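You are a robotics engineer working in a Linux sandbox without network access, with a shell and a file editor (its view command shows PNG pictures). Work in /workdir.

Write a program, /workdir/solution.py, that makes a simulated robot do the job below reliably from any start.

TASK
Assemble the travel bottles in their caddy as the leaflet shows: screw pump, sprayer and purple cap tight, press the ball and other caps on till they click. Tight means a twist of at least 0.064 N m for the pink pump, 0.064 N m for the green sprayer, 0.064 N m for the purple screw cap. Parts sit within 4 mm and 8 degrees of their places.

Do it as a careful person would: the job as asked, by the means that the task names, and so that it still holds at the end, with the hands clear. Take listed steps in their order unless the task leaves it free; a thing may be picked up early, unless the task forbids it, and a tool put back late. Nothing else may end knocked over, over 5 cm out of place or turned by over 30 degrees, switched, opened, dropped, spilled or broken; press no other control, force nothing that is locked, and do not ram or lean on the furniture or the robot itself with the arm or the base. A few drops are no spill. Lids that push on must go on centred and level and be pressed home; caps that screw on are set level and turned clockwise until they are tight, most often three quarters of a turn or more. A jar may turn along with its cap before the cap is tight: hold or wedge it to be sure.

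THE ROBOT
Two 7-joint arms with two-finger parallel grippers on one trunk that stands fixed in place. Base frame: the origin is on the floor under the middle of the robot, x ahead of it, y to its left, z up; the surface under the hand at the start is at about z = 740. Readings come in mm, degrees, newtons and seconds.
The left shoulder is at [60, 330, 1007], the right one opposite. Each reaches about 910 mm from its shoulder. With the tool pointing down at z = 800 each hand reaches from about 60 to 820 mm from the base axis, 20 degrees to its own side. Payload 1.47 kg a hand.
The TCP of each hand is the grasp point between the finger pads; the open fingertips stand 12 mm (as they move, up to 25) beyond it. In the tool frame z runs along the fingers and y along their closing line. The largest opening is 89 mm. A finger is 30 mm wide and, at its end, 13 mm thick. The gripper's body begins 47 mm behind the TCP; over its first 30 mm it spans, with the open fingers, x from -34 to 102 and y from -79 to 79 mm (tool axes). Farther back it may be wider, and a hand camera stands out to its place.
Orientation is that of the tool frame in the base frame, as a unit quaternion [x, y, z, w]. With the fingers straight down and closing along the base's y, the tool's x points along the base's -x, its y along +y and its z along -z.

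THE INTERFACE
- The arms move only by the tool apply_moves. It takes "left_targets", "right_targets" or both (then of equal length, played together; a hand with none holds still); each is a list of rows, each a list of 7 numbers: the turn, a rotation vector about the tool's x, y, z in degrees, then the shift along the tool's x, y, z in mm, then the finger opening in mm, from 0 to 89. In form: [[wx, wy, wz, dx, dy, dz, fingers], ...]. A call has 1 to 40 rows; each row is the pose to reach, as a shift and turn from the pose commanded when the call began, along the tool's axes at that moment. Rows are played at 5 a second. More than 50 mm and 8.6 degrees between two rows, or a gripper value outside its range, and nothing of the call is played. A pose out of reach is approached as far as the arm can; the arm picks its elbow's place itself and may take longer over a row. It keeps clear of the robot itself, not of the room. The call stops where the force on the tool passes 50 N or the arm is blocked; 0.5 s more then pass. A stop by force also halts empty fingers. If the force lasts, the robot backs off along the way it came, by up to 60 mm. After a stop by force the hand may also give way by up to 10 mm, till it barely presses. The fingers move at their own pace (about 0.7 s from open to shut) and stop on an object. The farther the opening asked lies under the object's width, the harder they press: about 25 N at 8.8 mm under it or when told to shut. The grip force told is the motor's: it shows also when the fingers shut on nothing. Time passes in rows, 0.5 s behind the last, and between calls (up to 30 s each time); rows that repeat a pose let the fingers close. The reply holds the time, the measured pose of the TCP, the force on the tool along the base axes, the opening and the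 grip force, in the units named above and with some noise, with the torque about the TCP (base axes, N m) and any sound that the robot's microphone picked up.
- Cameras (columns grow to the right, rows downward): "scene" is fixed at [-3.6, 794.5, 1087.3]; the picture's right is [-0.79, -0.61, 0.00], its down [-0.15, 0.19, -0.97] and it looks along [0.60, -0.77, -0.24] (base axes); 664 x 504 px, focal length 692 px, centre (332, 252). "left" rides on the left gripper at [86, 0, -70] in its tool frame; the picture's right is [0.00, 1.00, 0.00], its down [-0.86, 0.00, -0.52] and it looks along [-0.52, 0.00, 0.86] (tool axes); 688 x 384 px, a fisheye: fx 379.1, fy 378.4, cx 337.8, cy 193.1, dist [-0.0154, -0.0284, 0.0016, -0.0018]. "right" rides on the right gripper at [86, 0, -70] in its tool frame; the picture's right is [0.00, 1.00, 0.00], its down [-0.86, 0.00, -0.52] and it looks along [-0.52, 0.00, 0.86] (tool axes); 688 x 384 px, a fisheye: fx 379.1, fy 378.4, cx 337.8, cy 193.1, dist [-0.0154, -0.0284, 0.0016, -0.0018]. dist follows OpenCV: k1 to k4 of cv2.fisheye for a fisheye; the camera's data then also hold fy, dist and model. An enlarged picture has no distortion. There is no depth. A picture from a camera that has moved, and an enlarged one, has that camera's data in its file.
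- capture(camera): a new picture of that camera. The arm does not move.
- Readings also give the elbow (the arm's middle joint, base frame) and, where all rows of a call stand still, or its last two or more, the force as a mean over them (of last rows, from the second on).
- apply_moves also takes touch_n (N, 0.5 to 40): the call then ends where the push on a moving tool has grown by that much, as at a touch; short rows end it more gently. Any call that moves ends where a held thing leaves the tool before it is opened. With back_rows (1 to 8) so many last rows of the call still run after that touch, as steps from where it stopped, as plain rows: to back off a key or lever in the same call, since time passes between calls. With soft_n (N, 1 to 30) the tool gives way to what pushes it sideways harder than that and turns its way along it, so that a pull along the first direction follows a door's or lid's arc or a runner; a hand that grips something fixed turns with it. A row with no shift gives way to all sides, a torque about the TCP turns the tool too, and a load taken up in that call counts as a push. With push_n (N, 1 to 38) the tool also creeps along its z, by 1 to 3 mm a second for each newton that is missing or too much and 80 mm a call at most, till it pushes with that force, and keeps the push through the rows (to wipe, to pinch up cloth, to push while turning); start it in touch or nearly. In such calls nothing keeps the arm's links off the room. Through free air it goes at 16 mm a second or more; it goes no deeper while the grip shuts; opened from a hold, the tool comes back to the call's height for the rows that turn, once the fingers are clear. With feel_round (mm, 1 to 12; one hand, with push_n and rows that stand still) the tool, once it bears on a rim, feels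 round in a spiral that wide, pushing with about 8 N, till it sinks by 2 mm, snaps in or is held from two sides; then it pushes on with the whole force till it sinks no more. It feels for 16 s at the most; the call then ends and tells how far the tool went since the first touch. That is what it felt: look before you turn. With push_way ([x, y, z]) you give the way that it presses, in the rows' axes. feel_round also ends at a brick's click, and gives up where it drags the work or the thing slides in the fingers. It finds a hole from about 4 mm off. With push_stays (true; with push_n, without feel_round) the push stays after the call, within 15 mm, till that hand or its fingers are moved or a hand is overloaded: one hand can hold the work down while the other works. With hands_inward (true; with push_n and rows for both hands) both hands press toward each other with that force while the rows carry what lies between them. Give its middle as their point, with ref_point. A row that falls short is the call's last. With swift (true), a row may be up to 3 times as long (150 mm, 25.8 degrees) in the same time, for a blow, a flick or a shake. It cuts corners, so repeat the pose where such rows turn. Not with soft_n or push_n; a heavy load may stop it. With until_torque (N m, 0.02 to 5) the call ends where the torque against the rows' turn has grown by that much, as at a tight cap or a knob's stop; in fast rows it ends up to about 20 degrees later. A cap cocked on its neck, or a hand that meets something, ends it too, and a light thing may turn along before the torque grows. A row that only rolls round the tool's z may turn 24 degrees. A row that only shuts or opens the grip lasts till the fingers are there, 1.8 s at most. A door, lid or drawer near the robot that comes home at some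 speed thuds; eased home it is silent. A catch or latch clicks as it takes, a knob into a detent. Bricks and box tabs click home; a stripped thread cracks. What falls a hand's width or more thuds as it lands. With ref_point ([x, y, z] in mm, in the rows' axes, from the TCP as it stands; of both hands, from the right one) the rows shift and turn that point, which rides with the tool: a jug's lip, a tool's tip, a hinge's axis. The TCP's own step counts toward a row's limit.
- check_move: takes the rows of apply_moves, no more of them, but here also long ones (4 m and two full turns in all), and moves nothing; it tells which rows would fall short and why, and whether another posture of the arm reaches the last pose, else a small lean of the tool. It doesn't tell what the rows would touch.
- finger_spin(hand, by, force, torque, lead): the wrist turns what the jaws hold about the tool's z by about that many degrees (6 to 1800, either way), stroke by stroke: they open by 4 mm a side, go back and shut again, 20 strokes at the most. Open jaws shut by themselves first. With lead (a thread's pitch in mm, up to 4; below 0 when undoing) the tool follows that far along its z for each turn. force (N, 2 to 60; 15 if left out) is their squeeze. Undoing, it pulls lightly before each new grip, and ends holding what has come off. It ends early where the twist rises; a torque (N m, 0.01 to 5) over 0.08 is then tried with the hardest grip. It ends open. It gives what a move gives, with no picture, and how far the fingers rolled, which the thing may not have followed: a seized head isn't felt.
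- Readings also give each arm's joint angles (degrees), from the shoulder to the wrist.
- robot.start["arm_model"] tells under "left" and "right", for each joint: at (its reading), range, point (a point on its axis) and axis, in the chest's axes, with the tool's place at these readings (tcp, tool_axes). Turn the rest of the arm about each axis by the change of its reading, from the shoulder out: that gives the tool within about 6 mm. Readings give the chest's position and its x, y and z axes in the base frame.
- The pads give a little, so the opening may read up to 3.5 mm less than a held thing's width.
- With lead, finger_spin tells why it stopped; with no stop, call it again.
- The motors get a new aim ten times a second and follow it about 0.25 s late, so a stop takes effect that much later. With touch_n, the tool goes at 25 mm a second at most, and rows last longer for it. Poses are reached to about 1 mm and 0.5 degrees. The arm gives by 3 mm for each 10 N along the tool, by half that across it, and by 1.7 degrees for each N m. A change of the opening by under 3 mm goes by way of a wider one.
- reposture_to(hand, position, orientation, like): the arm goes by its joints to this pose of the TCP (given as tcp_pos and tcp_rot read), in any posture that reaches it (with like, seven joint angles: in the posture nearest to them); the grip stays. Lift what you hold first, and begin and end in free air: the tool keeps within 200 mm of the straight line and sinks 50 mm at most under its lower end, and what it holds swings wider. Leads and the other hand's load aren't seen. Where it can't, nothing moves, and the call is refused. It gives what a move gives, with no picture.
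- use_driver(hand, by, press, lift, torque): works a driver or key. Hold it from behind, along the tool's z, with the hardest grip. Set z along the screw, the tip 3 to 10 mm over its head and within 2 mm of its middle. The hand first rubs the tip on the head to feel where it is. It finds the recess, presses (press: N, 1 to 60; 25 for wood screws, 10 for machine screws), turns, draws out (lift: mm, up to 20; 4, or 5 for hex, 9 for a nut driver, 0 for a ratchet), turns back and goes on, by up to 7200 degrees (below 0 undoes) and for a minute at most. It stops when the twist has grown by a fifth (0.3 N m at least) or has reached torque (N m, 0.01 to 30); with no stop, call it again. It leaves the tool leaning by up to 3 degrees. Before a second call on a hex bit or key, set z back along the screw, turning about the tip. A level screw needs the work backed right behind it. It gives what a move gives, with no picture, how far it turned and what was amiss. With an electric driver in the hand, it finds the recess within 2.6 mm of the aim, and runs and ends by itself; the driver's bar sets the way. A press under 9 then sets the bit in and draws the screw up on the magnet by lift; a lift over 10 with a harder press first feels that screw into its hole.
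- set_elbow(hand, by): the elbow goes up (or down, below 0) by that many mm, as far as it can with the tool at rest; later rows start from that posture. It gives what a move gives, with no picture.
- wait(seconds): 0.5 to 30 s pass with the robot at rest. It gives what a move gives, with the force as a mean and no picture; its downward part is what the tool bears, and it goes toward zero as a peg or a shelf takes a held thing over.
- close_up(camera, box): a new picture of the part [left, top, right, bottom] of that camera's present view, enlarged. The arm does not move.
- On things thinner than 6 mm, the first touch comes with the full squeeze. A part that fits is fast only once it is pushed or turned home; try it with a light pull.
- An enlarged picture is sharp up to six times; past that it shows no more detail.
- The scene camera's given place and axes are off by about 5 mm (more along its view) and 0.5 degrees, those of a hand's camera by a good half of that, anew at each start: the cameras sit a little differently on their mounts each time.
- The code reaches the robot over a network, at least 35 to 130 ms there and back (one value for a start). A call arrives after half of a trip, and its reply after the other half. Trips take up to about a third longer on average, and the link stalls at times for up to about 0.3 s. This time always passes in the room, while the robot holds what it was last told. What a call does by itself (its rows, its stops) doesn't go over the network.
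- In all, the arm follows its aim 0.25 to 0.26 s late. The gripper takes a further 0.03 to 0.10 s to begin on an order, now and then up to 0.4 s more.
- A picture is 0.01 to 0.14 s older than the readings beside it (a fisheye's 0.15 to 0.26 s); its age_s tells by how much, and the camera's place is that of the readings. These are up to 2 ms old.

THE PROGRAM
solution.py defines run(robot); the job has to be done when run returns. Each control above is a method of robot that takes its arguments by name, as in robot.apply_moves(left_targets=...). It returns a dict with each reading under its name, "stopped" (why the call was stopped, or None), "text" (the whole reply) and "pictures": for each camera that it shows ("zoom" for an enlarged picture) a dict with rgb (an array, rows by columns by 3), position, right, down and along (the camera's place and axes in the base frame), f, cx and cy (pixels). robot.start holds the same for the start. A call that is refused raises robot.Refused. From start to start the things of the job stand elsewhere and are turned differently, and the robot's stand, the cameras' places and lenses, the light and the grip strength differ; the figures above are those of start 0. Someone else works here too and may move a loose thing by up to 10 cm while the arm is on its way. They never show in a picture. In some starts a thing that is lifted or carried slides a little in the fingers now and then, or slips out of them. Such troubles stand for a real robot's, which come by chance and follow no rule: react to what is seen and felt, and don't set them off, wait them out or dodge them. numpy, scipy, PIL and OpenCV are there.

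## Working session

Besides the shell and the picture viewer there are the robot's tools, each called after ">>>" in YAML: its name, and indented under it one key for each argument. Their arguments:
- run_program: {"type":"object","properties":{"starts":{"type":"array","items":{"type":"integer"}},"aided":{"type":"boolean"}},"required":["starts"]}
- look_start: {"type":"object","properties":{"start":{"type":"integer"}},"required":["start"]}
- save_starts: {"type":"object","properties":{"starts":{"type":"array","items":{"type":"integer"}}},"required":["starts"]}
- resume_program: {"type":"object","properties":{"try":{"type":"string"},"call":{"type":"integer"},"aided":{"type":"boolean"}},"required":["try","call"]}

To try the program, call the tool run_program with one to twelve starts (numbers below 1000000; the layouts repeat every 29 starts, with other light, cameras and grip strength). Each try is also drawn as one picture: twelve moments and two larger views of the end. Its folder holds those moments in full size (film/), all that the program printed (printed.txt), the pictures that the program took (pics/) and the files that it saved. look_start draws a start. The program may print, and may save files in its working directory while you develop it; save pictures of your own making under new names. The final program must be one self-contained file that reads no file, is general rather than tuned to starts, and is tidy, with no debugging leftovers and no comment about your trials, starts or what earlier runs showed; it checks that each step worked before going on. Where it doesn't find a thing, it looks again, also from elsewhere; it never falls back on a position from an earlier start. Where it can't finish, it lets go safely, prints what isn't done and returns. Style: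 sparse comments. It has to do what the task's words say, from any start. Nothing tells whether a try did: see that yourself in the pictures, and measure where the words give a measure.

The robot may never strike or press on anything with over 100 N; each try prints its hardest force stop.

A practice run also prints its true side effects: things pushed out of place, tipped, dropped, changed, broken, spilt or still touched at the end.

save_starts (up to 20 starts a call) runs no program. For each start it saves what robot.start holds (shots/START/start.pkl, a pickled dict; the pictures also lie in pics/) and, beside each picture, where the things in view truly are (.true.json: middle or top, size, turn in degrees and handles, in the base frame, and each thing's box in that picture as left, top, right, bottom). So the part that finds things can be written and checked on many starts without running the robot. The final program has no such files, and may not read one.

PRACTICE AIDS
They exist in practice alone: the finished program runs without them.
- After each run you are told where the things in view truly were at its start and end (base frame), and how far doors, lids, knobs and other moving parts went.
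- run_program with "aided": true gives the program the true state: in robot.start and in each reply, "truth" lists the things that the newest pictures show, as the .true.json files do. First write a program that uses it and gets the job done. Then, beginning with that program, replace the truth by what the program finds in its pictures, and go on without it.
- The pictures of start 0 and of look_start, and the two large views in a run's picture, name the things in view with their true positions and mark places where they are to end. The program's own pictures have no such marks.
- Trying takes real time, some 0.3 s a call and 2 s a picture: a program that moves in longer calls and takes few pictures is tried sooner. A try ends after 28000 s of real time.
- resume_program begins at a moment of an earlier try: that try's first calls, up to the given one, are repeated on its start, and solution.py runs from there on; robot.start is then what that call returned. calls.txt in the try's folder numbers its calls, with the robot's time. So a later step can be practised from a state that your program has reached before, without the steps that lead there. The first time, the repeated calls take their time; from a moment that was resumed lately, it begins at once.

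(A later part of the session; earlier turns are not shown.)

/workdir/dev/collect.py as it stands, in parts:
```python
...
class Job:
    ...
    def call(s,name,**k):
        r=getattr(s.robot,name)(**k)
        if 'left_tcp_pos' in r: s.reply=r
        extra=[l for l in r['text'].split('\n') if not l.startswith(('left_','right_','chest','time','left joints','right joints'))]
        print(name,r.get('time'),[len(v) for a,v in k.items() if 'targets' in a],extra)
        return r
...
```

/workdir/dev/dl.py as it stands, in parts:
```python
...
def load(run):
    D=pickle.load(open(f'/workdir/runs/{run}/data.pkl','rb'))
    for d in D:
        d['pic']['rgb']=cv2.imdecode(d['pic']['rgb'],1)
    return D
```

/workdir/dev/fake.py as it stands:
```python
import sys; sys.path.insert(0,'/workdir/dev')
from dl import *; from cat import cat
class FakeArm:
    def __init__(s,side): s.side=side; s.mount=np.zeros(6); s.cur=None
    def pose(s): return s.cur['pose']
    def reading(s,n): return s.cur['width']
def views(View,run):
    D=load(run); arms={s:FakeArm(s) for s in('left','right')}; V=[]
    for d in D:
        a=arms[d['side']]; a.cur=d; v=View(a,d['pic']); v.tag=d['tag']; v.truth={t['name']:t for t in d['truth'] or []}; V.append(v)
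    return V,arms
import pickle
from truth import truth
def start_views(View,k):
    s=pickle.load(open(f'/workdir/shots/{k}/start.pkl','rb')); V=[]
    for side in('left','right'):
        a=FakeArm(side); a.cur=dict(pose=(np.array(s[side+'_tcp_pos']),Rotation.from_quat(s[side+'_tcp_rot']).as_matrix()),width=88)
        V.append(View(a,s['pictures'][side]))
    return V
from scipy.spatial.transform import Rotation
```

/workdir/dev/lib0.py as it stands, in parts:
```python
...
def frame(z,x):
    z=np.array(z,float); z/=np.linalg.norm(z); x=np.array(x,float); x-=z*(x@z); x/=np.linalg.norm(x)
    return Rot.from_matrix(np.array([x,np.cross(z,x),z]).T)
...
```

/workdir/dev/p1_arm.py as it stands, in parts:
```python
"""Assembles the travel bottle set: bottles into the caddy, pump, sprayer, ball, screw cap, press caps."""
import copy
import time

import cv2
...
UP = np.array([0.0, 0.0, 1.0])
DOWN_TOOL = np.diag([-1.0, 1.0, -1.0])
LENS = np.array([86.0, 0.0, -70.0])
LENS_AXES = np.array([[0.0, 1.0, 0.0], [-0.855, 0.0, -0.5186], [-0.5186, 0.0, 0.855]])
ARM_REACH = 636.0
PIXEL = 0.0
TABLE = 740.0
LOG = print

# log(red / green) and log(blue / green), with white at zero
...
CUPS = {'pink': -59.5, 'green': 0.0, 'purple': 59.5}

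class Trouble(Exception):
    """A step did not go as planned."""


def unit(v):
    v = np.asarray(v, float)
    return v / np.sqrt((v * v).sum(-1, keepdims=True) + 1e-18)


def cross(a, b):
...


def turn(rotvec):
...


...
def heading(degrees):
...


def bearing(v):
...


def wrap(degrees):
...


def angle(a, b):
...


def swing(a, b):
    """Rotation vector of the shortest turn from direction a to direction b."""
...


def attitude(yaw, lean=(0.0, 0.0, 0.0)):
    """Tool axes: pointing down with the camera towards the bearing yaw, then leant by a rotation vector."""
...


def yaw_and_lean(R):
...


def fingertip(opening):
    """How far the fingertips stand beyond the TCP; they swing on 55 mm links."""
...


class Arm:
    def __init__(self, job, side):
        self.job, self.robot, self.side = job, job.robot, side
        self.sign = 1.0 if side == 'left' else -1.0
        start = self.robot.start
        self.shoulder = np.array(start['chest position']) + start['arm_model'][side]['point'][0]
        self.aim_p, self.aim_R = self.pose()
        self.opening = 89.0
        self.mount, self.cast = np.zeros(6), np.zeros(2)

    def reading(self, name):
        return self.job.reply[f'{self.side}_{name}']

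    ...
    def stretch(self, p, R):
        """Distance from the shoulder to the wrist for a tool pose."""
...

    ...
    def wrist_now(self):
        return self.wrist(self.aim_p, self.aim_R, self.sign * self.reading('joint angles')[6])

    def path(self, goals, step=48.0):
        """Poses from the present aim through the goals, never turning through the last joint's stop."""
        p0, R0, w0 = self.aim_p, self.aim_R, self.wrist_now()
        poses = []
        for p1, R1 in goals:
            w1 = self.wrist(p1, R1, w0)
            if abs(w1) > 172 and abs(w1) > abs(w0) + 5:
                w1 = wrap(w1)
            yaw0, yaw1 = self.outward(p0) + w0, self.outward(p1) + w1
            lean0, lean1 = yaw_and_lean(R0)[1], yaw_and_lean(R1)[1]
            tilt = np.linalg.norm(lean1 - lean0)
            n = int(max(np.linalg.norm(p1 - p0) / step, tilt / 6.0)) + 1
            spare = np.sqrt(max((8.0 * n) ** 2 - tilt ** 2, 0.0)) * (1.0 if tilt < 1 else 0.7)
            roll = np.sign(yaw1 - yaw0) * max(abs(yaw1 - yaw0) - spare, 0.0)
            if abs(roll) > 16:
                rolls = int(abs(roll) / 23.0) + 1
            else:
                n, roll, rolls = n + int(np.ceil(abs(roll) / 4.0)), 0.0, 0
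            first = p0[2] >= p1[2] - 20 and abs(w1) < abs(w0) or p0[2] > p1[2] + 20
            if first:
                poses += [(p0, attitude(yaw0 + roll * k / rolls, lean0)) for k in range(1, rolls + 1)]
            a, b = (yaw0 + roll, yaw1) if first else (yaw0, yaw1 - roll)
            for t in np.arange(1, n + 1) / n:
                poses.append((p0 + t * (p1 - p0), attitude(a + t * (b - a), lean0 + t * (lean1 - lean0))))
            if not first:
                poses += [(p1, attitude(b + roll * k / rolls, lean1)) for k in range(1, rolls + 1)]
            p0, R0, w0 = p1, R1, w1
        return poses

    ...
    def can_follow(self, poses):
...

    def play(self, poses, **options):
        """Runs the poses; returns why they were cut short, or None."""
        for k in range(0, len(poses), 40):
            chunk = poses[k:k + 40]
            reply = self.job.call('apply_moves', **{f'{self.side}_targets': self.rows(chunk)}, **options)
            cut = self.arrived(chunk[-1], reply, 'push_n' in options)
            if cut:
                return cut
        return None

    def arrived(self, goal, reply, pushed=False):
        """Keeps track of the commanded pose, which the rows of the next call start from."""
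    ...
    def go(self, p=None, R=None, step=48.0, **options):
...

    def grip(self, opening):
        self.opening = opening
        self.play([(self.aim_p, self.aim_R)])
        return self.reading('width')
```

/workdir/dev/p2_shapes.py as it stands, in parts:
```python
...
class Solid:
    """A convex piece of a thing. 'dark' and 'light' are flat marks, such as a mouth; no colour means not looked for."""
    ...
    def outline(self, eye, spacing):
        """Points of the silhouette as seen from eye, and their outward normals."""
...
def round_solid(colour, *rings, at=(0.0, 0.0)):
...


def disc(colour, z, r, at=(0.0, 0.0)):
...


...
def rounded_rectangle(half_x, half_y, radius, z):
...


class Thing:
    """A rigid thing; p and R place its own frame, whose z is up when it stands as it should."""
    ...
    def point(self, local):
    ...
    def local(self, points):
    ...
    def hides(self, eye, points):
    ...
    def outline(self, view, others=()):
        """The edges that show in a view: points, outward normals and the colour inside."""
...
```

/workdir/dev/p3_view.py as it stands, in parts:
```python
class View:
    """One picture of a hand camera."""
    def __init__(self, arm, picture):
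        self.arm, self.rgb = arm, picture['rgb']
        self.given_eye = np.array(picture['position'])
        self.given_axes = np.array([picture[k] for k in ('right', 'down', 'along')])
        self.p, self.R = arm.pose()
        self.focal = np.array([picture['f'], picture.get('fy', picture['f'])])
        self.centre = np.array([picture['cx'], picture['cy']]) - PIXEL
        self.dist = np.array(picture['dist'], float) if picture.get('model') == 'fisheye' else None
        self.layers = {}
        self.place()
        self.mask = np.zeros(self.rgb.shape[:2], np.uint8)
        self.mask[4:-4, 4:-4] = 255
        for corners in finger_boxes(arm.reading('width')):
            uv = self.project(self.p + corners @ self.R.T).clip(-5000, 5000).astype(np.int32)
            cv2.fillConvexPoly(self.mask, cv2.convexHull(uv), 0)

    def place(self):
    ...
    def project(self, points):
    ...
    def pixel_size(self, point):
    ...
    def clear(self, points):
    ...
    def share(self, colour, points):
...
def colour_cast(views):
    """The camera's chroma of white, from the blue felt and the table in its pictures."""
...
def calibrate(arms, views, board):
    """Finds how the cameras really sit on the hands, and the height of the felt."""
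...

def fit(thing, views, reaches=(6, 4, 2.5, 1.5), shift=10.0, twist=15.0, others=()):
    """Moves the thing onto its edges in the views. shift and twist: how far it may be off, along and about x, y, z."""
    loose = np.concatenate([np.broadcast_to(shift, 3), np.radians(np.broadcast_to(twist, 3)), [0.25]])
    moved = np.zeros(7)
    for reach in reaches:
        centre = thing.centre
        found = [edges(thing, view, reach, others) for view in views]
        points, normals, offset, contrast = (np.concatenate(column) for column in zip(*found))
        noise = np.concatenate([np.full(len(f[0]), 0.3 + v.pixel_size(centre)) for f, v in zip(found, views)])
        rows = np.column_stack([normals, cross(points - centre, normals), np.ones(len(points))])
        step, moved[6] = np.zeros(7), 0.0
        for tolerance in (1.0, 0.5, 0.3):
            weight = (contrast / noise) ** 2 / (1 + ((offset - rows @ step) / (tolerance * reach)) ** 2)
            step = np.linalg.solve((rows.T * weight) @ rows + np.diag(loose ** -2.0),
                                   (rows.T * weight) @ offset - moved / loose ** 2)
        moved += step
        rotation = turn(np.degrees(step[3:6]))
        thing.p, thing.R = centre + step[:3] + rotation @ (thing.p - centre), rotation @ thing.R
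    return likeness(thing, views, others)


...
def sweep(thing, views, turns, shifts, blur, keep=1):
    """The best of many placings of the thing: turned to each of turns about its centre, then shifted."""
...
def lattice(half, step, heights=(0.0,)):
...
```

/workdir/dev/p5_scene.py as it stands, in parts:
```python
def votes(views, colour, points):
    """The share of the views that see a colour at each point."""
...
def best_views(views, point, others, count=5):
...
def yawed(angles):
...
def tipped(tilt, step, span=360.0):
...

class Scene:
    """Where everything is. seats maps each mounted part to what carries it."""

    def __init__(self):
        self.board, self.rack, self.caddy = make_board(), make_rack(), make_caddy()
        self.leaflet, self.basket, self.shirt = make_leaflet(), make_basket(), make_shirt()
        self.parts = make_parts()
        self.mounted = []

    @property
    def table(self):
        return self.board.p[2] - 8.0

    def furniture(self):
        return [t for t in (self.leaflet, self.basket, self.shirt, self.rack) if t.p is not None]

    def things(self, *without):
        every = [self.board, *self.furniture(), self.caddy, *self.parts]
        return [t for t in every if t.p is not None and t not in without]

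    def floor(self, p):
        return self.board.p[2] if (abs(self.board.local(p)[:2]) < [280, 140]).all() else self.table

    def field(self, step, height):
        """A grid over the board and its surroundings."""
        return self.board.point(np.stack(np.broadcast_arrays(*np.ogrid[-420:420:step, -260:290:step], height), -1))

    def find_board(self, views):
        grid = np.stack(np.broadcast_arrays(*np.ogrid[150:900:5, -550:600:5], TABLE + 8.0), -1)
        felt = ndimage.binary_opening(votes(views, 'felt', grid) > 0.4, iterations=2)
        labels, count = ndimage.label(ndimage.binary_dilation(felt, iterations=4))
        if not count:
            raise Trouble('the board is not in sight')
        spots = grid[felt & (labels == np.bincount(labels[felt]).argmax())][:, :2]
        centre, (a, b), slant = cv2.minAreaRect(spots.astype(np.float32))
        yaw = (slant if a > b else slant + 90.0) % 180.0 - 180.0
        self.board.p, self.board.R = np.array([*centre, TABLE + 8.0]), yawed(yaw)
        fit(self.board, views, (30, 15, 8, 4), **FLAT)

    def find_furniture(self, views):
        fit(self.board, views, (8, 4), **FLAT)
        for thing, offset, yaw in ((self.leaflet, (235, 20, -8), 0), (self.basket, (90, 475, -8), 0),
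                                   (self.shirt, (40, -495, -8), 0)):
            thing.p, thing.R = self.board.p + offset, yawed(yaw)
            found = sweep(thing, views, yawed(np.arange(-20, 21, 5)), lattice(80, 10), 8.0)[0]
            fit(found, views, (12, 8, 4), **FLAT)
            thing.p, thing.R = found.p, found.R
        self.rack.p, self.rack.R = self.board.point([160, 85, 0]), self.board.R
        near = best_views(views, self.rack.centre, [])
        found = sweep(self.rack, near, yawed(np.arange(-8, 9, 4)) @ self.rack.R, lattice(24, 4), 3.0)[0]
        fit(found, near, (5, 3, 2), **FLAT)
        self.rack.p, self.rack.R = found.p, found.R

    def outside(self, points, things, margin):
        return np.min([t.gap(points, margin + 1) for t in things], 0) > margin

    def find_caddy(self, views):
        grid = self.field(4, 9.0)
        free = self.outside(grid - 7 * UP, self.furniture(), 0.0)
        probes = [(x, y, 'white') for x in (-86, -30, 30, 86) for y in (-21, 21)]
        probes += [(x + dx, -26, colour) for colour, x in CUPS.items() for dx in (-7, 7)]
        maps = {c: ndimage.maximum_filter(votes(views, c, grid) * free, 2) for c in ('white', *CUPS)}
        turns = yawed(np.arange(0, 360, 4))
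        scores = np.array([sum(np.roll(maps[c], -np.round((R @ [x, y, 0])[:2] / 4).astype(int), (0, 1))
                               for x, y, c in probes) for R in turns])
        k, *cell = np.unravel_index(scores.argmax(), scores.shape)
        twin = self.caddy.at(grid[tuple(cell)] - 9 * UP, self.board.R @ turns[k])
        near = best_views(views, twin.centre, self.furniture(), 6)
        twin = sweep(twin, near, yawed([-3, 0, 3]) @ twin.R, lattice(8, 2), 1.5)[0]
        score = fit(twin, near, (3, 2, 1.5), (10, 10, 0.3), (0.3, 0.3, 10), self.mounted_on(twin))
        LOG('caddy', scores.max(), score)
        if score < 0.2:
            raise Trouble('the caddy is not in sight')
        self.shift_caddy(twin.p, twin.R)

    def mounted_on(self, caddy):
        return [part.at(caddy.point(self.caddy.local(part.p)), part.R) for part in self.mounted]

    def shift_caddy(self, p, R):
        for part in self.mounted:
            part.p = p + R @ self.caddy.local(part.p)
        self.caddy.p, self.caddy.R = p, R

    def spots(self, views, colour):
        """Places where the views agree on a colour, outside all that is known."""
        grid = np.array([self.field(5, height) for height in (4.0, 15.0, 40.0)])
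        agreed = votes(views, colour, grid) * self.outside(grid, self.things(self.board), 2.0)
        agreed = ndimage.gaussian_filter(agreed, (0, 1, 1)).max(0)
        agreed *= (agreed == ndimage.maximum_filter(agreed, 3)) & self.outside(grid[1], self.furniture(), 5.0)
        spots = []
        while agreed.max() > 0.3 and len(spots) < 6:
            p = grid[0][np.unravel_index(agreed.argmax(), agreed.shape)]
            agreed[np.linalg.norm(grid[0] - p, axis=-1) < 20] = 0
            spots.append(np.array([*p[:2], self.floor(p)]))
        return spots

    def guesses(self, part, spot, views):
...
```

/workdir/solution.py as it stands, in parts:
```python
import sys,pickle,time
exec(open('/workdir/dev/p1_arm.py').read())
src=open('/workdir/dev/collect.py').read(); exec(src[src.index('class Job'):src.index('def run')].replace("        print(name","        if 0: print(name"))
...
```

View /workdir/dev/v.png

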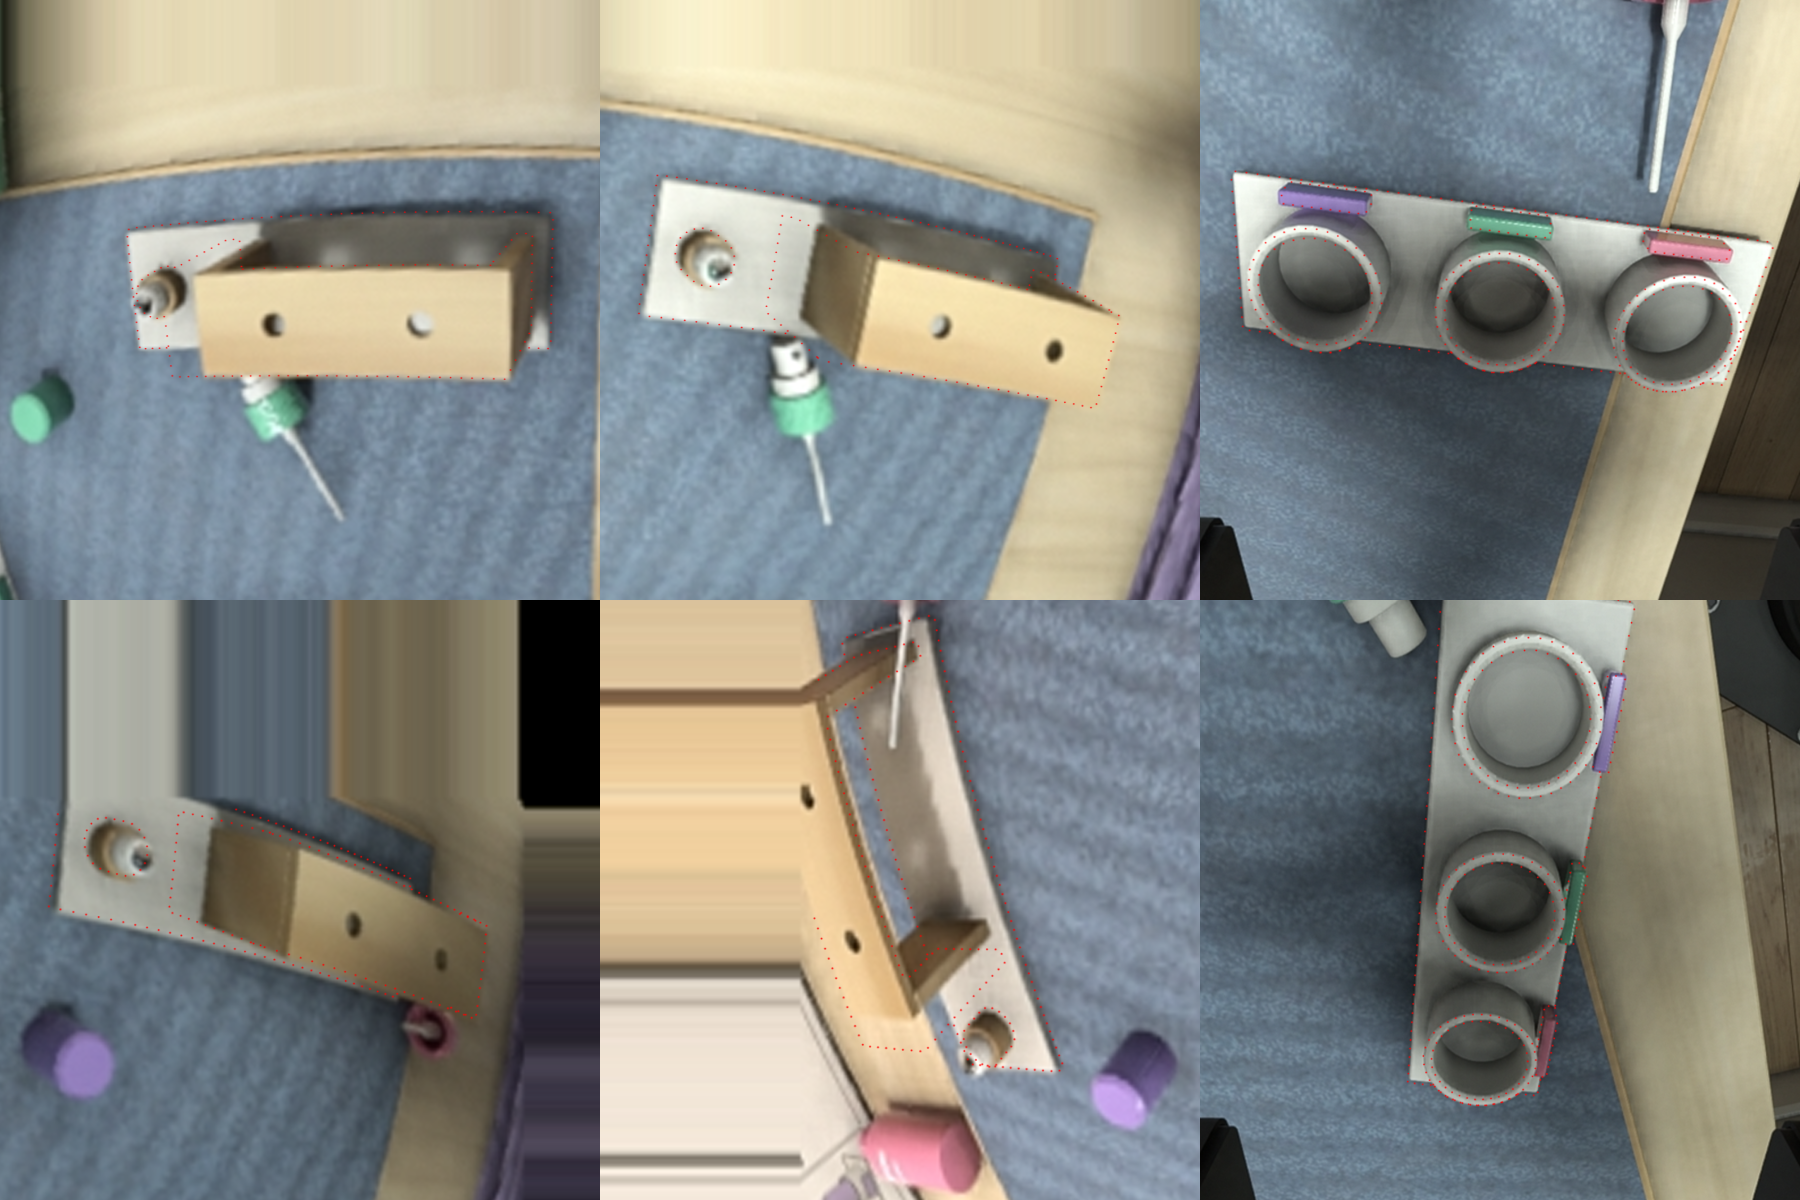

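```bash
cd /workdir/dev; python3 - <<'E'
import re
def sub(f,a,b,n=1):
    s=open(f).read(); assert a in s,(f,a); open(f,'w').write(s.replace(a,b) if n==0 else s.replace(a,b,n))
# ---- arm
sub('p1_arm.py',"import copy\nimport time\n","import copy\nimport functools\n")
sub('p1_arm.py',"LENS_AXES = np.array([[0.0, 1.0, 0.0], [-0.855, 0.0, -0.5186], [-0.5186, 0.0, 0.855]])\n","")
sub('p1_arm.py',"PIXEL = 0.0\n","")
sub('p1_arm.py',"LOG = print\n","")
sub('p3_view.py',"picture['cy']]) - PIXEL","picture['cy']])")
sub('p1_arm.py',"""        self.mount, self.cast = np.zeros(6), np.zeros(2)
""","""        self.mount, self.cast = np.zeros(6), np.zeros(2)
        self.first_view = View(self, start['pictures'][side])
        self.part = self.load = None
""")
sub('p1_arm.py',"""    def path(self, goals""","""    def drawn_in(self, p, R, least=0.0):
        \"\"\"The point, moved towards the shoulder till it is in easy reach.\"\"\"
        points = p - np.arange(least, 400.0, 10.0)[:, None] * heading(self.outward(p))
        return points[np.argmax(self.stretch(points, R) < ARM_REACH - 12)]

    def path(self, goals""")
sub('p1_arm.py',"""    def grip(self, opening):
        self.opening = opening
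        self.play([(self.aim_p, self.aim_R)])
        return self.reading('width')
""","""    def steer(self, p, R=None, **options):
        \"\"\"Like go, but reckoned from where the tool really is.\"\"\"
        now_p, now_R = self.pose()
        return self.go(self.aim_p + p - now_p, None if R is None else R @ now_R.T @ self.aim_R, **options)

    def trim(self, p, tolerance=0.5):
        for _ in range(6):
            miss = p - self.pose()[0]
            if np.linalg.norm(miss * [1, 1, 0.5]) < tolerance:
                return
            self.play([(self.aim_p + miss, self.aim_R)] * 2)

    def rolled(self, degrees, step=23.0):
        count = int(np.ceil(abs(degrees) / step))
        return [(self.aim_p, self.aim_R @ turn(degrees * k / count * UP)) for k in range(1, count + 1)]

    def push(self, force, rows, **options):
        \"\"\"Creeps straight down with that force.\"\"\"
        return self.play([(self.aim_p, self.aim_R)] * min(int(rows), 40), push_n=force,
                         push_way=(-self.aim_R[2]).tolist(), **options)

    def grip(self, opening):
        self.opening = opening
        self.play([(self.aim_p, self.aim_R)])
        return self.reading('width')

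    def grips(self, part):
        return -4.0 < self.reading('width') - 2 * part.radius < 2.5

    def held(self):
        p, R = self.pose()
        return self.load.at(p + R @ self.load.p, R @ self.load.R)

    def hold(self, part):
        \"\"\"Notes how a part lies in the hand; the pads centre it.\"\"\"
        p, R = self.pose()
        axis = unit(R.T @ part.axis * [1, 0, 1])
        centre = R.T @ (part.centre - p) * [1, 0, 1]
        self.load = part.at(centre - axis * part.middle[2], upright(axis))

    def points(self):
        hand = hand_points(max(round(self.opening), 25))
        return hand if self.load is None else np.concatenate([hand, self.load.point(self.load.corners[::3])])

    def look(self, points=None):
        \"\"\"A picture from the hand camera, enlarged to the points if there are any.\"\"\"
        self.job.call('wait', seconds=0.5)
        if points is None:
            return View(self, self.job.call('capture', camera=self.side)['pictures'][self.side])
        (p, R), first = self.pose(), self.first_view
        pixels, size = first.project(first.p + (points - p) @ R @ first.R.T), first.rgb.shape[1::-1]
        low = np.clip(pixels.min(0) - 30, 0, np.subtract(size, 60))
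        high = np.clip(pixels.max(0) + 30, low + 60, size)
        reply = self.job.call('close_up', camera=self.side, box=[int(v) for v in (*low, *high)])
        return View(self, reply['pictures']['zoom'])
""")
# ---- fit with a frame for its priors
sub('p3_view.py','''def fit(thing, views, reaches=(6, 4, 2.5, 1.5), shift=10.0, twist=15.0, others=()):
    """Moves the thing onto its edges in the views. shift and twist: how far it may be off, along and about x, y, z."""
    loose = np.concatenate([np.broadcast_to(shift, 3), np.radians(np.broadcast_to(twist, 3)), [0.25]])
''','''def fit(thing, views, reaches=(6, 4, 2.5, 1.5), shift=10.0, twist=15.0, others=(), axes=np.eye(3)):
    """Moves the thing onto its edges in the views. shift and twist: how far it may be off, along and about the axes."""
    loose = np.concatenate([np.broadcast_to(shift, 3), np.radians(np.broadcast_to(twist, 3)), [0.25]])
''')
sub('p3_view.py',"rows = np.column_stack([normals, cross(points - centre, normals), np.ones(len(points))])","rows = np.column_stack([normals @ axes, cross(points - centre, normals) @ axes, np.ones(len(points))])")
sub('p3_view.py',"""        rotation = turn(np.degrees(step[3:6]))
        thing.p, thing.R = centre + step[:3] + rotation""","""        rotation = turn(np.degrees(axes @ step[3:6]))
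        thing.p, thing.R = centre + axes @ step[:3] + rotation""")
E
cat > p4_things.py <<'E'


class Part(Thing):
    """A round part. Its origin is the middle of its lower end (for a pump, of its collar).

    grip: the stretch of its axis that the fingers may hold. entry, rest, home: its heights over the cup's floor
    where it begins to fit, where it sits loosely, and where it is fast."""

    def __init__(self, name, kind, colour, solids, radius, grip, heights, cup=None, screws=False):
        super().__init__(name, solids)
        self.kind, self.colour, self.cup, self.screws = kind, colour, cup or colour, screws
        self.radius, self.grip = radius, grip
        self.entry, self.rest, self.home = heights
        self.middle = np.mean(grip) * UP
        self.size = np.linalg.norm(self.corners - self.middle, axis=1).max()


def make_bottle(colour):
    solids = [round_solid(colour, (0, 16.5), (0.5, 17), (59, 17), (62, 14)), round_solid(colour, (62, 8.5), (76, 8.5)),
              disc('dark', 76, 6)]
    return Part(f'{colour} bottle', 'bottle', colour, solids, 17.0, (2.0, 59.0), (24.0, 0.0, 0.0))


def make_pump(name, colour, head):
    solids = [round_solid(colour, (0, 12.5), (17.5, 12.5)), round_solid('white', (-50.5, 1.6), (-8, 1.6)),
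              round_solid('white', (-9, 1.6), (-5.5, 3.4), (0, 3.4)), round_solid('white', (17.5, 9.6), (24.5, 9.6)),
              round_solid('white', (head[0], 6.2), (head[1], 6.2))]
    return Part(name, 'pump', colour, solids, 12.5, (0.0, 17.5), (76.0, 69.5, 64.3), screws=True)


def make_cap(name, colour, height, screws=False):
    solids = [round_solid(colour, (0, 12.5), (height - 1.5, 12.5), (height, 11.0)), disc('dark', 0, 10.0)]
    heights = (76.0, 70.0, 64.3) if screws else (88.8, 82.5, 81.8)
    return Part(name, 'cap', colour, solids, 12.5, (0.0, height - 1.5), heights, screws=screws)


def make_ball():
    solids = [round_solid('white', (7, 7.5), (15, 7.5), (18, 5.5)), round_solid('white', (0, 5.8), (7, 5.8))]
    return Part('roller ball', 'ball', 'white', solids, 7.5, (7.0, 16.0), (76.0, 69.0, 69.0), cup='purple')


def make_steps():
    """The parts, in the steps of the leaflet."""
    return [[make_bottle(colour) for colour in CUPS],
            [make_pump('pink pump', 'pink', (29.5, 39.5)), make_pump('green sprayer', 'green', (24.5, 37.5))],
            [make_ball()], [make_cap('purple screw cap', 'purple', 31.0, screws=True)],
            [make_cap('green cap', 'green', 26.0), make_cap('pink cap', 'pink', 28.0)]]


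def make_caddy():
    solids = [box('white', (-92, 92), (-28, 28), (0, 4))]
    for colour, x in CUPS.items():
        solids += [round_solid('white', (4, 21), (28, 21), at=(x, 0)), box(colour, (x - 14, x + 14), (-26, -23), (4, 15)),
                   disc('light', 28, 21, at=(x, 0)), disc('dark', 28, 18, at=(x, 0))]
    return Thing('caddy', solids, 3.5)


def make_board():
    return Thing('board', [box('felt', (-277.0, 277.0), (-137.0, 137.0), (-0.2, 0.0))], 12.0)


def make_rack():
    return Thing('rack', [box('white', (-95.5, 95.5), (-28, 28), (0, 4)), box('wood', (-30, 88), (-20, 20), (60, 64)),
                          box('wood', (-30, -25), (-20, 20), (4, 60)), box('wood', (83, 88), (-20, 20), (4, 60)),
                          round_solid('wood', (4, 10), (18, 10), at=HOLDER[:2])], 4.0)


def make_leaflet():
    return Thing('leaflet', [Solid('white', [(x, y, z) for y in (-210, 210) for x, z in ((0, 0), (96, 265), (192, 0))])], 12.0)


def make_basket():
    return Thing('basket', [Solid('white', np.concatenate([rounded_rectangle(150, 120, 25, 0),
                                                           rounded_rectangle(155, 125, 30, 90)])),
                            round_solid(None, (80, 95), (120, 80), (148, 40), at=(22, 8))], 12.0)


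def make_shirt():
    return Thing('shirt', [box('lilac', (-172, 172), (-138, 138), (0, 39))], 12.0)


def upright(axis):
    """Axes of a round part whose own axis points the given way."""
    return turn(swing(UP, unit(axis) + [1e-6, 0, 0]))


def joined(things):
    """Several things as one, in the frame of the first."""
    first = things[0]
    solids = [Solid(s.colour, first.local(t.point(s.corners))) for t in things for s in t.solids]
    return Thing(first.name, solids, first.spacing).at(first.p, first.R)
E
sed -i "s/^CUPS = .*/&\nHOLDER = (-75.5, 0.0, 11.0)/" p1_arm.py
python3 - <<'E'
def sub(f,a,b,n=1):
    s=open(f).read(); assert a in s,(f,a); open(f,'w').write(s.replace(a,b) if n==0 else s.replace(a,b,n))
f='/workdir/dev/p5_scene.py'
s=open(f).read()
head=s[:s.index('class Scene:')]
mid=s[s.index('    def field(self'):s.index('    def find_caddy')]
new=head+'''class Scene:
    """Where everything is; a thing that is in a hand or not yet found has no place."""

    def __init__(self):
        self.board, self.rack, self.caddy = make_board(), make_rack(), make_caddy()
        self.leaflet, self.basket, self.shirt = make_leaflet(), make_basket(), make_shirt()
        self.steps = make_steps()
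        self.parts = sum(self.steps, [])
        self.mounted = []

    @property
    def table(self):
        return self.board.p[2] - 8.0

    def furniture(self):
        return [t for t in (self.leaflet, self.basket, self.shirt, self.rack) if t.p is not None]

    def things(self, *without):
        return [t for t in (*self.furniture(), self.caddy, *self.parts) if t.p is not None and t not in without]

    def loose(self):
        return [part for part in self.parts if part not in self.mounted]

    def stack(self, cup):
        return [part for part in self.mounted if part.cup == cup]

    def foot(self, cup):
        stack = self.stack(cup)
        return stack[0].p if stack else self.caddy.point([CUPS[cup], 0.0, 4.0])

    def seat(self, part):
        return part.at(self.foot(part.cup) + part.rest * UP, np.eye(3))

    def inset(self, points):
        """How far points lie inside the board's edge."""
        x, y, _ = np.moveaxis(abs(self.board.local(points)), -1, 0)
        return np.minimum(280.0 - x, 140.0 - y)

    def floor(self, points):
        return self.table + 8.0 * (self.inset(points) > -1.0)

    def room(self, points, p, R, things, far=16.0):
        """For each tool pose, how near the points that ride with the tool come to anything."""
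        world = (p[:, None] + points @ R.swapaxes(1, 2)).astype(np.float32)
        low, high = world.min((0, 1)) - far, world.max((0, 1)) + far
        gaps = np.minimum(2.0 * (world[..., 2] - self.floor(world)) - 1.5, far)
        for thing in things:
            if (thing.centre + thing.size > low).all() and (thing.centre - thing.size < high).all():
                gaps = np.minimum(gaps, thing.gap(world, far))
        return gaps.min(1)

'''+mid+'''    def find_caddy(self, views):
        grid = self.field(4, 9.0)
        free = self.outside(grid - 7 * UP, self.furniture(), 0.0)
        probes = [(x, y, 'white') for x in (-86, -30, 30, 86) for y in (-21, 21)]
        probes += [(x + dx, -25, colour) for colour, x in CUPS.items() for dx in (-7, 7)]
        maps = {c: ndimage.maximum_filter(votes(views, c, grid) * free, 2) for c in ('white', *CUPS)}
        turns = yawed(np.arange(0, 360, 4))
        scores = np.array([sum(np.roll(maps[c], -np.round((R @ [x, y, 0])[:2] / 4).astype(int), (0, 1))
                               for x, y, c in probes) for R in turns])
        k, *cell = np.unravel_index(scores.argmax(), scores.shape)
        self.shift_caddy(grid[tuple(cell)] - 9 * UP, self.board.R @ turns[k])
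        near = best_views(views, self.caddy.centre, self.furniture(), 6)
        whole = joined([self.caddy, *self.mounted])
        whole = sweep(whole, near, yawed([-3, 0, 3]) @ whole.R, lattice(8, 2), 1.5)[0]
        self.shift_caddy(whole.p, whole.R)
        self.check_caddy(near)

    def shift_caddy(self, p, R):
        for part in self.mounted:
            part.p = p + R @ self.caddy.local(part.p)
        self.caddy.p, self.caddy.R = p, R

    def check_caddy(self, views, cup=None, hidden_by=()):
        """Fits the caddy with all that it holds, then the bottle in one cup."""
        whole = joined([self.caddy, *self.mounted])
        others = [*hidden_by, *self.things(self.caddy, *self.mounted)]
        if fit(whole, views, (6, 4, 2.5, 1.5), (10, 10, 0.3), (0.01, 0.01, 10), others) < 0.25:
            raise Trouble('the caddy is not where it was')
        self.shift_caddy(whole.p, whole.R)
        parts = self.stack(cup)
        if parts:
            stack = joined(parts)
            if fit(stack, views, (2.5, 1.5, 1), (2, 2, 0.3), 0.01, [*hidden_by, *self.things(*parts)]) < 0.25:
                raise Trouble(f'the {parts[0].name} is not in its cup')
            shift = stack.p - parts[0].p
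            for part in parts:
                part.p = part.p + shift

    def check_mounted(self, views, part):
        """Fits a part that has been put on; returns how high it sits over the cup's floor."""
        self.check_caddy(views, part.cup)
        twin = part.at(part.p, np.eye(3))
        likeness = fit(twin, views, (7, 5, 3, 1.5), (1, 1, 8), 4, self.things(part))
        offset = twin.p - self.foot(part.cup)
        if likeness < 0.25 or np.hypot(*offset[:2]) > 4 or angle(twin.axis, UP) > 8 or offset[2] > part.rest + 3.5:
            raise Trouble(f'the {part.name} does not sit right')
        if part.kind != 'bottle':
            part.p = self.foot(part.cup) + offset[2] * UP
        return offset[2]

    def in_holder(self, part):
        return part.kind == 'ball' and np.linalg.norm(part.p - self.rack.point(HOLDER)) < 6

    def check_loose(self, views, part):
        """Fits a part that stands or lies about."""
        others = self.things(part)
        if self.in_holder(part):
            whole = joined([self.rack, part])
            fit(whole, views, (4, 2.5, 1.5), (3, 3, 0.5), (0.01, 0.01, 0.3), self.things(part, self.rack))
            part.p = whole.point(HOLDER)
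            return
        if fit(part, views, (6, 4, 2.5, 1.5), others=others) < 0.3:
            raise Trouble(f'the {part.name} is not where it was')
        self.settle(views, part)

    def settle(self, views, part):
        """Tells a cap's open end from its top, and sets upright what stands."""
        if part.kind == 'cap':
            ends = part.point([[0.0, 0.0, 0.0], [0.0, 0.0, part.corners[:, 2].max()]])
            if self.gloom(views, part, ends[1], part.axis) > self.gloom(views, part, ends[0], -part.axis):
                part.p, part.R = ends[1], upright(-part.axis)
        if part.kind != 'pump' and angle(part.axis, UP) < 10 and abs(part.p[2] - self.floor(part.p)) < 4:
            part.p, part.R = part.centre - part.middle, np.eye(3)
            part.p[2] = self.floor(part.p)
            fit(part, views, (2.5, 1.5), (5, 5, 0.3), 0.01, self.things(part))

    def gloom(self, views, part, end, normal):
        """How much darker the middle of a cap's end is than its rim; an end that does not show counts as unsure."""
        ring = heading(np.arange(0.0, 360.0, 30.0)) @ part.R.T
        total, weights = 0.02, 0.1
        for view in views:
            facing = unit(view.eye - end) @ normal
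            if facing > 0.25 and view.clear(end + 11 * ring).all():
                middle, rim = (view.share('dark', end + r * ring).mean() for r in (6.0, 11.0))
                weight = facing / view.pixel_size(end)
                total, weights = total + weight * (middle - rim), weights + weight
        return total / weights

    def spots(self, views, colour):
        """Places where the views agree on a colour, outside all that is known."""
        grid = np.array([self.field(5, height) for height in (4.0, 15.0, 40.0)])
        agreed = votes(views, colour, grid) * self.outside(grid, self.things(), 2.0)
        agreed = ndimage.gaussian_filter(agreed, (0, 1, 1)).max(0)
        agreed *= (agreed == ndimage.maximum_filter(agreed, 3)) & self.outside(grid[1], self.furniture(), 5.0)
        spots = []
        while agreed.max() > 0.3 and len(spots) < 6:
            p = grid[0][np.unravel_index(agreed.argmax(), agreed.shape)]
            agreed[np.linalg.norm(grid[0] - p, axis=-1) < 20] = 0
            spots.append(np.array([*p[:2], self.floor(p)]))
        return spots

    def guesses(self, part, spot, views):
        """The part, fitted to the views in each of the ways it may rest near the spot."""
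        radius = part.radius
        ways = {'bottle': [([np.eye(3)], 30.5), (tipped(88, 30), radius + 2), (tipped(45, 45), 36.0)],
                'pump': [(tipped(95, 20), radius), (tipped(120, 20), radius + 4)],
                'cap': [([np.eye(3)], 14.0), (tipped(90, 30), radius)],
                'ball': [([np.eye(3)], 11.0), (tipped(90, 30), radius)]}[part.kind]
        found = []
        for turns, height in ways:
            start = part.at(spot + height * UP - part.middle, np.eye(3))
            twin = sweep(start, views[:4], turns, lattice(radius, radius / 3, (-3.0, 3.0)), 2.5)[0]
            found.append((fit(twin, views, (7, 4, 2.5)), twin))
        return found

    def find_parts(self, views, wanted):
        for part in wanted:
            part.p = None
        for part in wanted:
            if part.kind == 'ball':
                part.p, part.R = self.rack.point(HOLDER), np.eye(3)
        for colour in dict.fromkeys(part.colour for part in wanted if part.p is None):
            spots = self.spots(views, colour)
            for part in (part for part in wanted if part.colour == colour):
                known, tried = self.things(), []
                for spot in spots:
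                    near = best_views(views, spot + 10 * UP, self.furniture())
                    if near and self.outside(spot + 12 * UP, known, -4.0):
                        tried += self.guesses(part, spot, near)
                tried = [(score, twin) for score, twin in tried if self.outside(twin.centre, known, 4.0)
                         and twin.point(twin.corners)[:, 2].min() > self.table - 5]
                score, twin = max(tried, key=lambda pair: pair[0], default=(0.0, None))
                if score > 0.2:
                    near = best_views(views, twin.centre, self.furniture(), 8)
                    fit(twin, near, (3, 2, 1.5))
                    part.p, part.R = twin.p, twin.R
                    self.settle(near, part)
'''
open(f,'w').write(new)
E
cat > p6_plan.py <<'E'


def shell(xs, ys, zs, step):
    """Points on the faces of a box."""
    lines = [np.linspace(a, b, int(np.ceil(abs(b - a) / step)) + 1) for a, b in (xs, ys, zs)]
    grid = np.stack(np.meshgrid(*lines, indexing='ij'), -1)
    inner = np.zeros(grid.shape[:3], bool)
    inner[1:-1, 1:-1, 1:-1] = True
    return grid[~inner]


@functools.cache
def hand_points(opening):
    """The surface of the gripper, its camera and the wrist, in the tool frame."""
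    tip, w = fingertip(opening), opening / 2
    finger = np.concatenate([shell((-15, 15), (w, w + 13), (tip - 39, tip), 7.5),
                             shell((-13, 13), (w + 8, w + 33), (-47, tip - 52), 13),
                             shell((-8, 8), (w + 20, w + 36), (-85, -42), 16)])
    wrist = [60.0 * heading(np.arange(0.0, 360.0, 30.0)) + z * UP for z in range(-320, -160, 30)]
    return np.concatenate([finger, finger * [1, -1, 1], shell((-34, 34), (-50, 50), (-160, -47), 23),
                           shell((-55, -34), (-30, 30), (-118, -80), 21), shell((45, 102), (-15, 15), (-83, -57), 15), *wrist])


def spread(part):
    """The opening with which the fingers come to a part and leave it."""
    return round(2 * part.radius + 10)


class Holds:
    """Ways for a part to lie between the pads: its place and axes in the tool frame, and a cost."""

    def __init__(self, p, R, cost):
        self.p, self.R, self.cost = np.array(p), np.array(R), np.array(cost)

    @classmethod
    def of(cls, part):
        tip, half = fingertip(2 * part.radius), (part.grip[1] - part.grip[0]) / 2
        step = max(2.5, half / 6)
        found = []
        for slant in SLANTS:
            R = turn([0.0, slant, 0.0]) @ DOWN_TOOL
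            across, along = np.mgrid[-4:5, -5:8].reshape(2, -1, 1) * step
            middles = tip * UP + across * R[:, 0] + along * R[:, 2]
            x, _, z = np.moveaxis(middles[:, None] + np.arange(0.5 - half, half)[:, None] * R[:, 2], -1, 0)
            bite = np.minimum(np.minimum(15.0 - abs(x), tip - z), z - tip + 37.0)
            length, bite = (bite > 1).sum(1), bite.max(1)
            origins = middles - R @ part.middle
            fits = (length >= min(11, 1.6 * half)) & (bite >= 4.5) & (origins[:, 2] + (part.corners @ R[2]).min() > -42)
            costs = 1.5 * (1 - np.minimum(length / min(2 * half, 22), 1)) + np.maximum(9 - bite, 0) / 6
            costs += abs(across[:, 0]) / 12 * abs(np.cos(np.radians(slant))) ** 4 + 0.4 * (slant != 0)
            found += [(p, R, cost) for p, cost in zip(origins[fits], costs[fits])]
        return cls(*zip(*found))


def strain(arm, p, R):
    """A cost for tool poses that lean or come near the arm's limits."""
    lean = angle(R[:, :, 2], -UP)
    spare = ARM_REACH - arm.stretch(p, R)
    wrist = abs(arm.wrist(p, R))
    cost = (lean / 45) ** 2 + np.maximum(50 - spare, 0) / 40 + (wrist / 140) ** 4
    return np.where((lean > 66) | (spare < 5) | (wrist > 160), np.inf, cost)


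class Stances:
    """The tool poses with which an arm has a part at a given place: one for each hold and each turn about its axis."""

    def __init__(self, scene, arm, part, holds, things, lift):
        self.scene, self.arm, self.things, self.lift = scene, arm, things, lift
        self.points = hand_points(spread(part))
        level = unit(cross(UP, part.axis if angle(part.axis, UP) > 20 else heading(arm.outward(part.p))))
        level = unit(level - (level @ part.axis) * part.axis)
        frames = np.column_stack([cross(level, part.axis), level, part.axis]) @ yawed(np.arange(0, 360, 15))
        self.R = frames[None] @ holds.R.swapaxes(1, 2)[:, None]
        self.p = part.p - np.einsum('hsij,hj->hsi', self.R, holds.p)
        self.way = unit(UP - self.R[..., 2:, 1] * self.R[..., 1])
        hull = self.points[ConvexHull(self.points).vertices]
        lowest = self.p[..., 2] + (self.R[..., 2, :] @ hull.T).min(-1)
        open_ = (self.R[..., 2, 2] < -0.4) & (lowest > scene.floor(part.centre) + 1.4)
        self.cost = np.full(open_.shape, np.inf)
        if open_.any():
            p, R = self.p[open_], self.R[open_]
            self.cost[open_] = np.maximum(strain(arm, p, R), strain(arm, p + lift * self.way[open_], R))
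        self.checked = np.zeros(len(self.cost), bool)

    def check(self, hold):
        """Adds the cost of tight places on the way in."""
        for offset in (0.0, 0.3, 0.6, 1.0):
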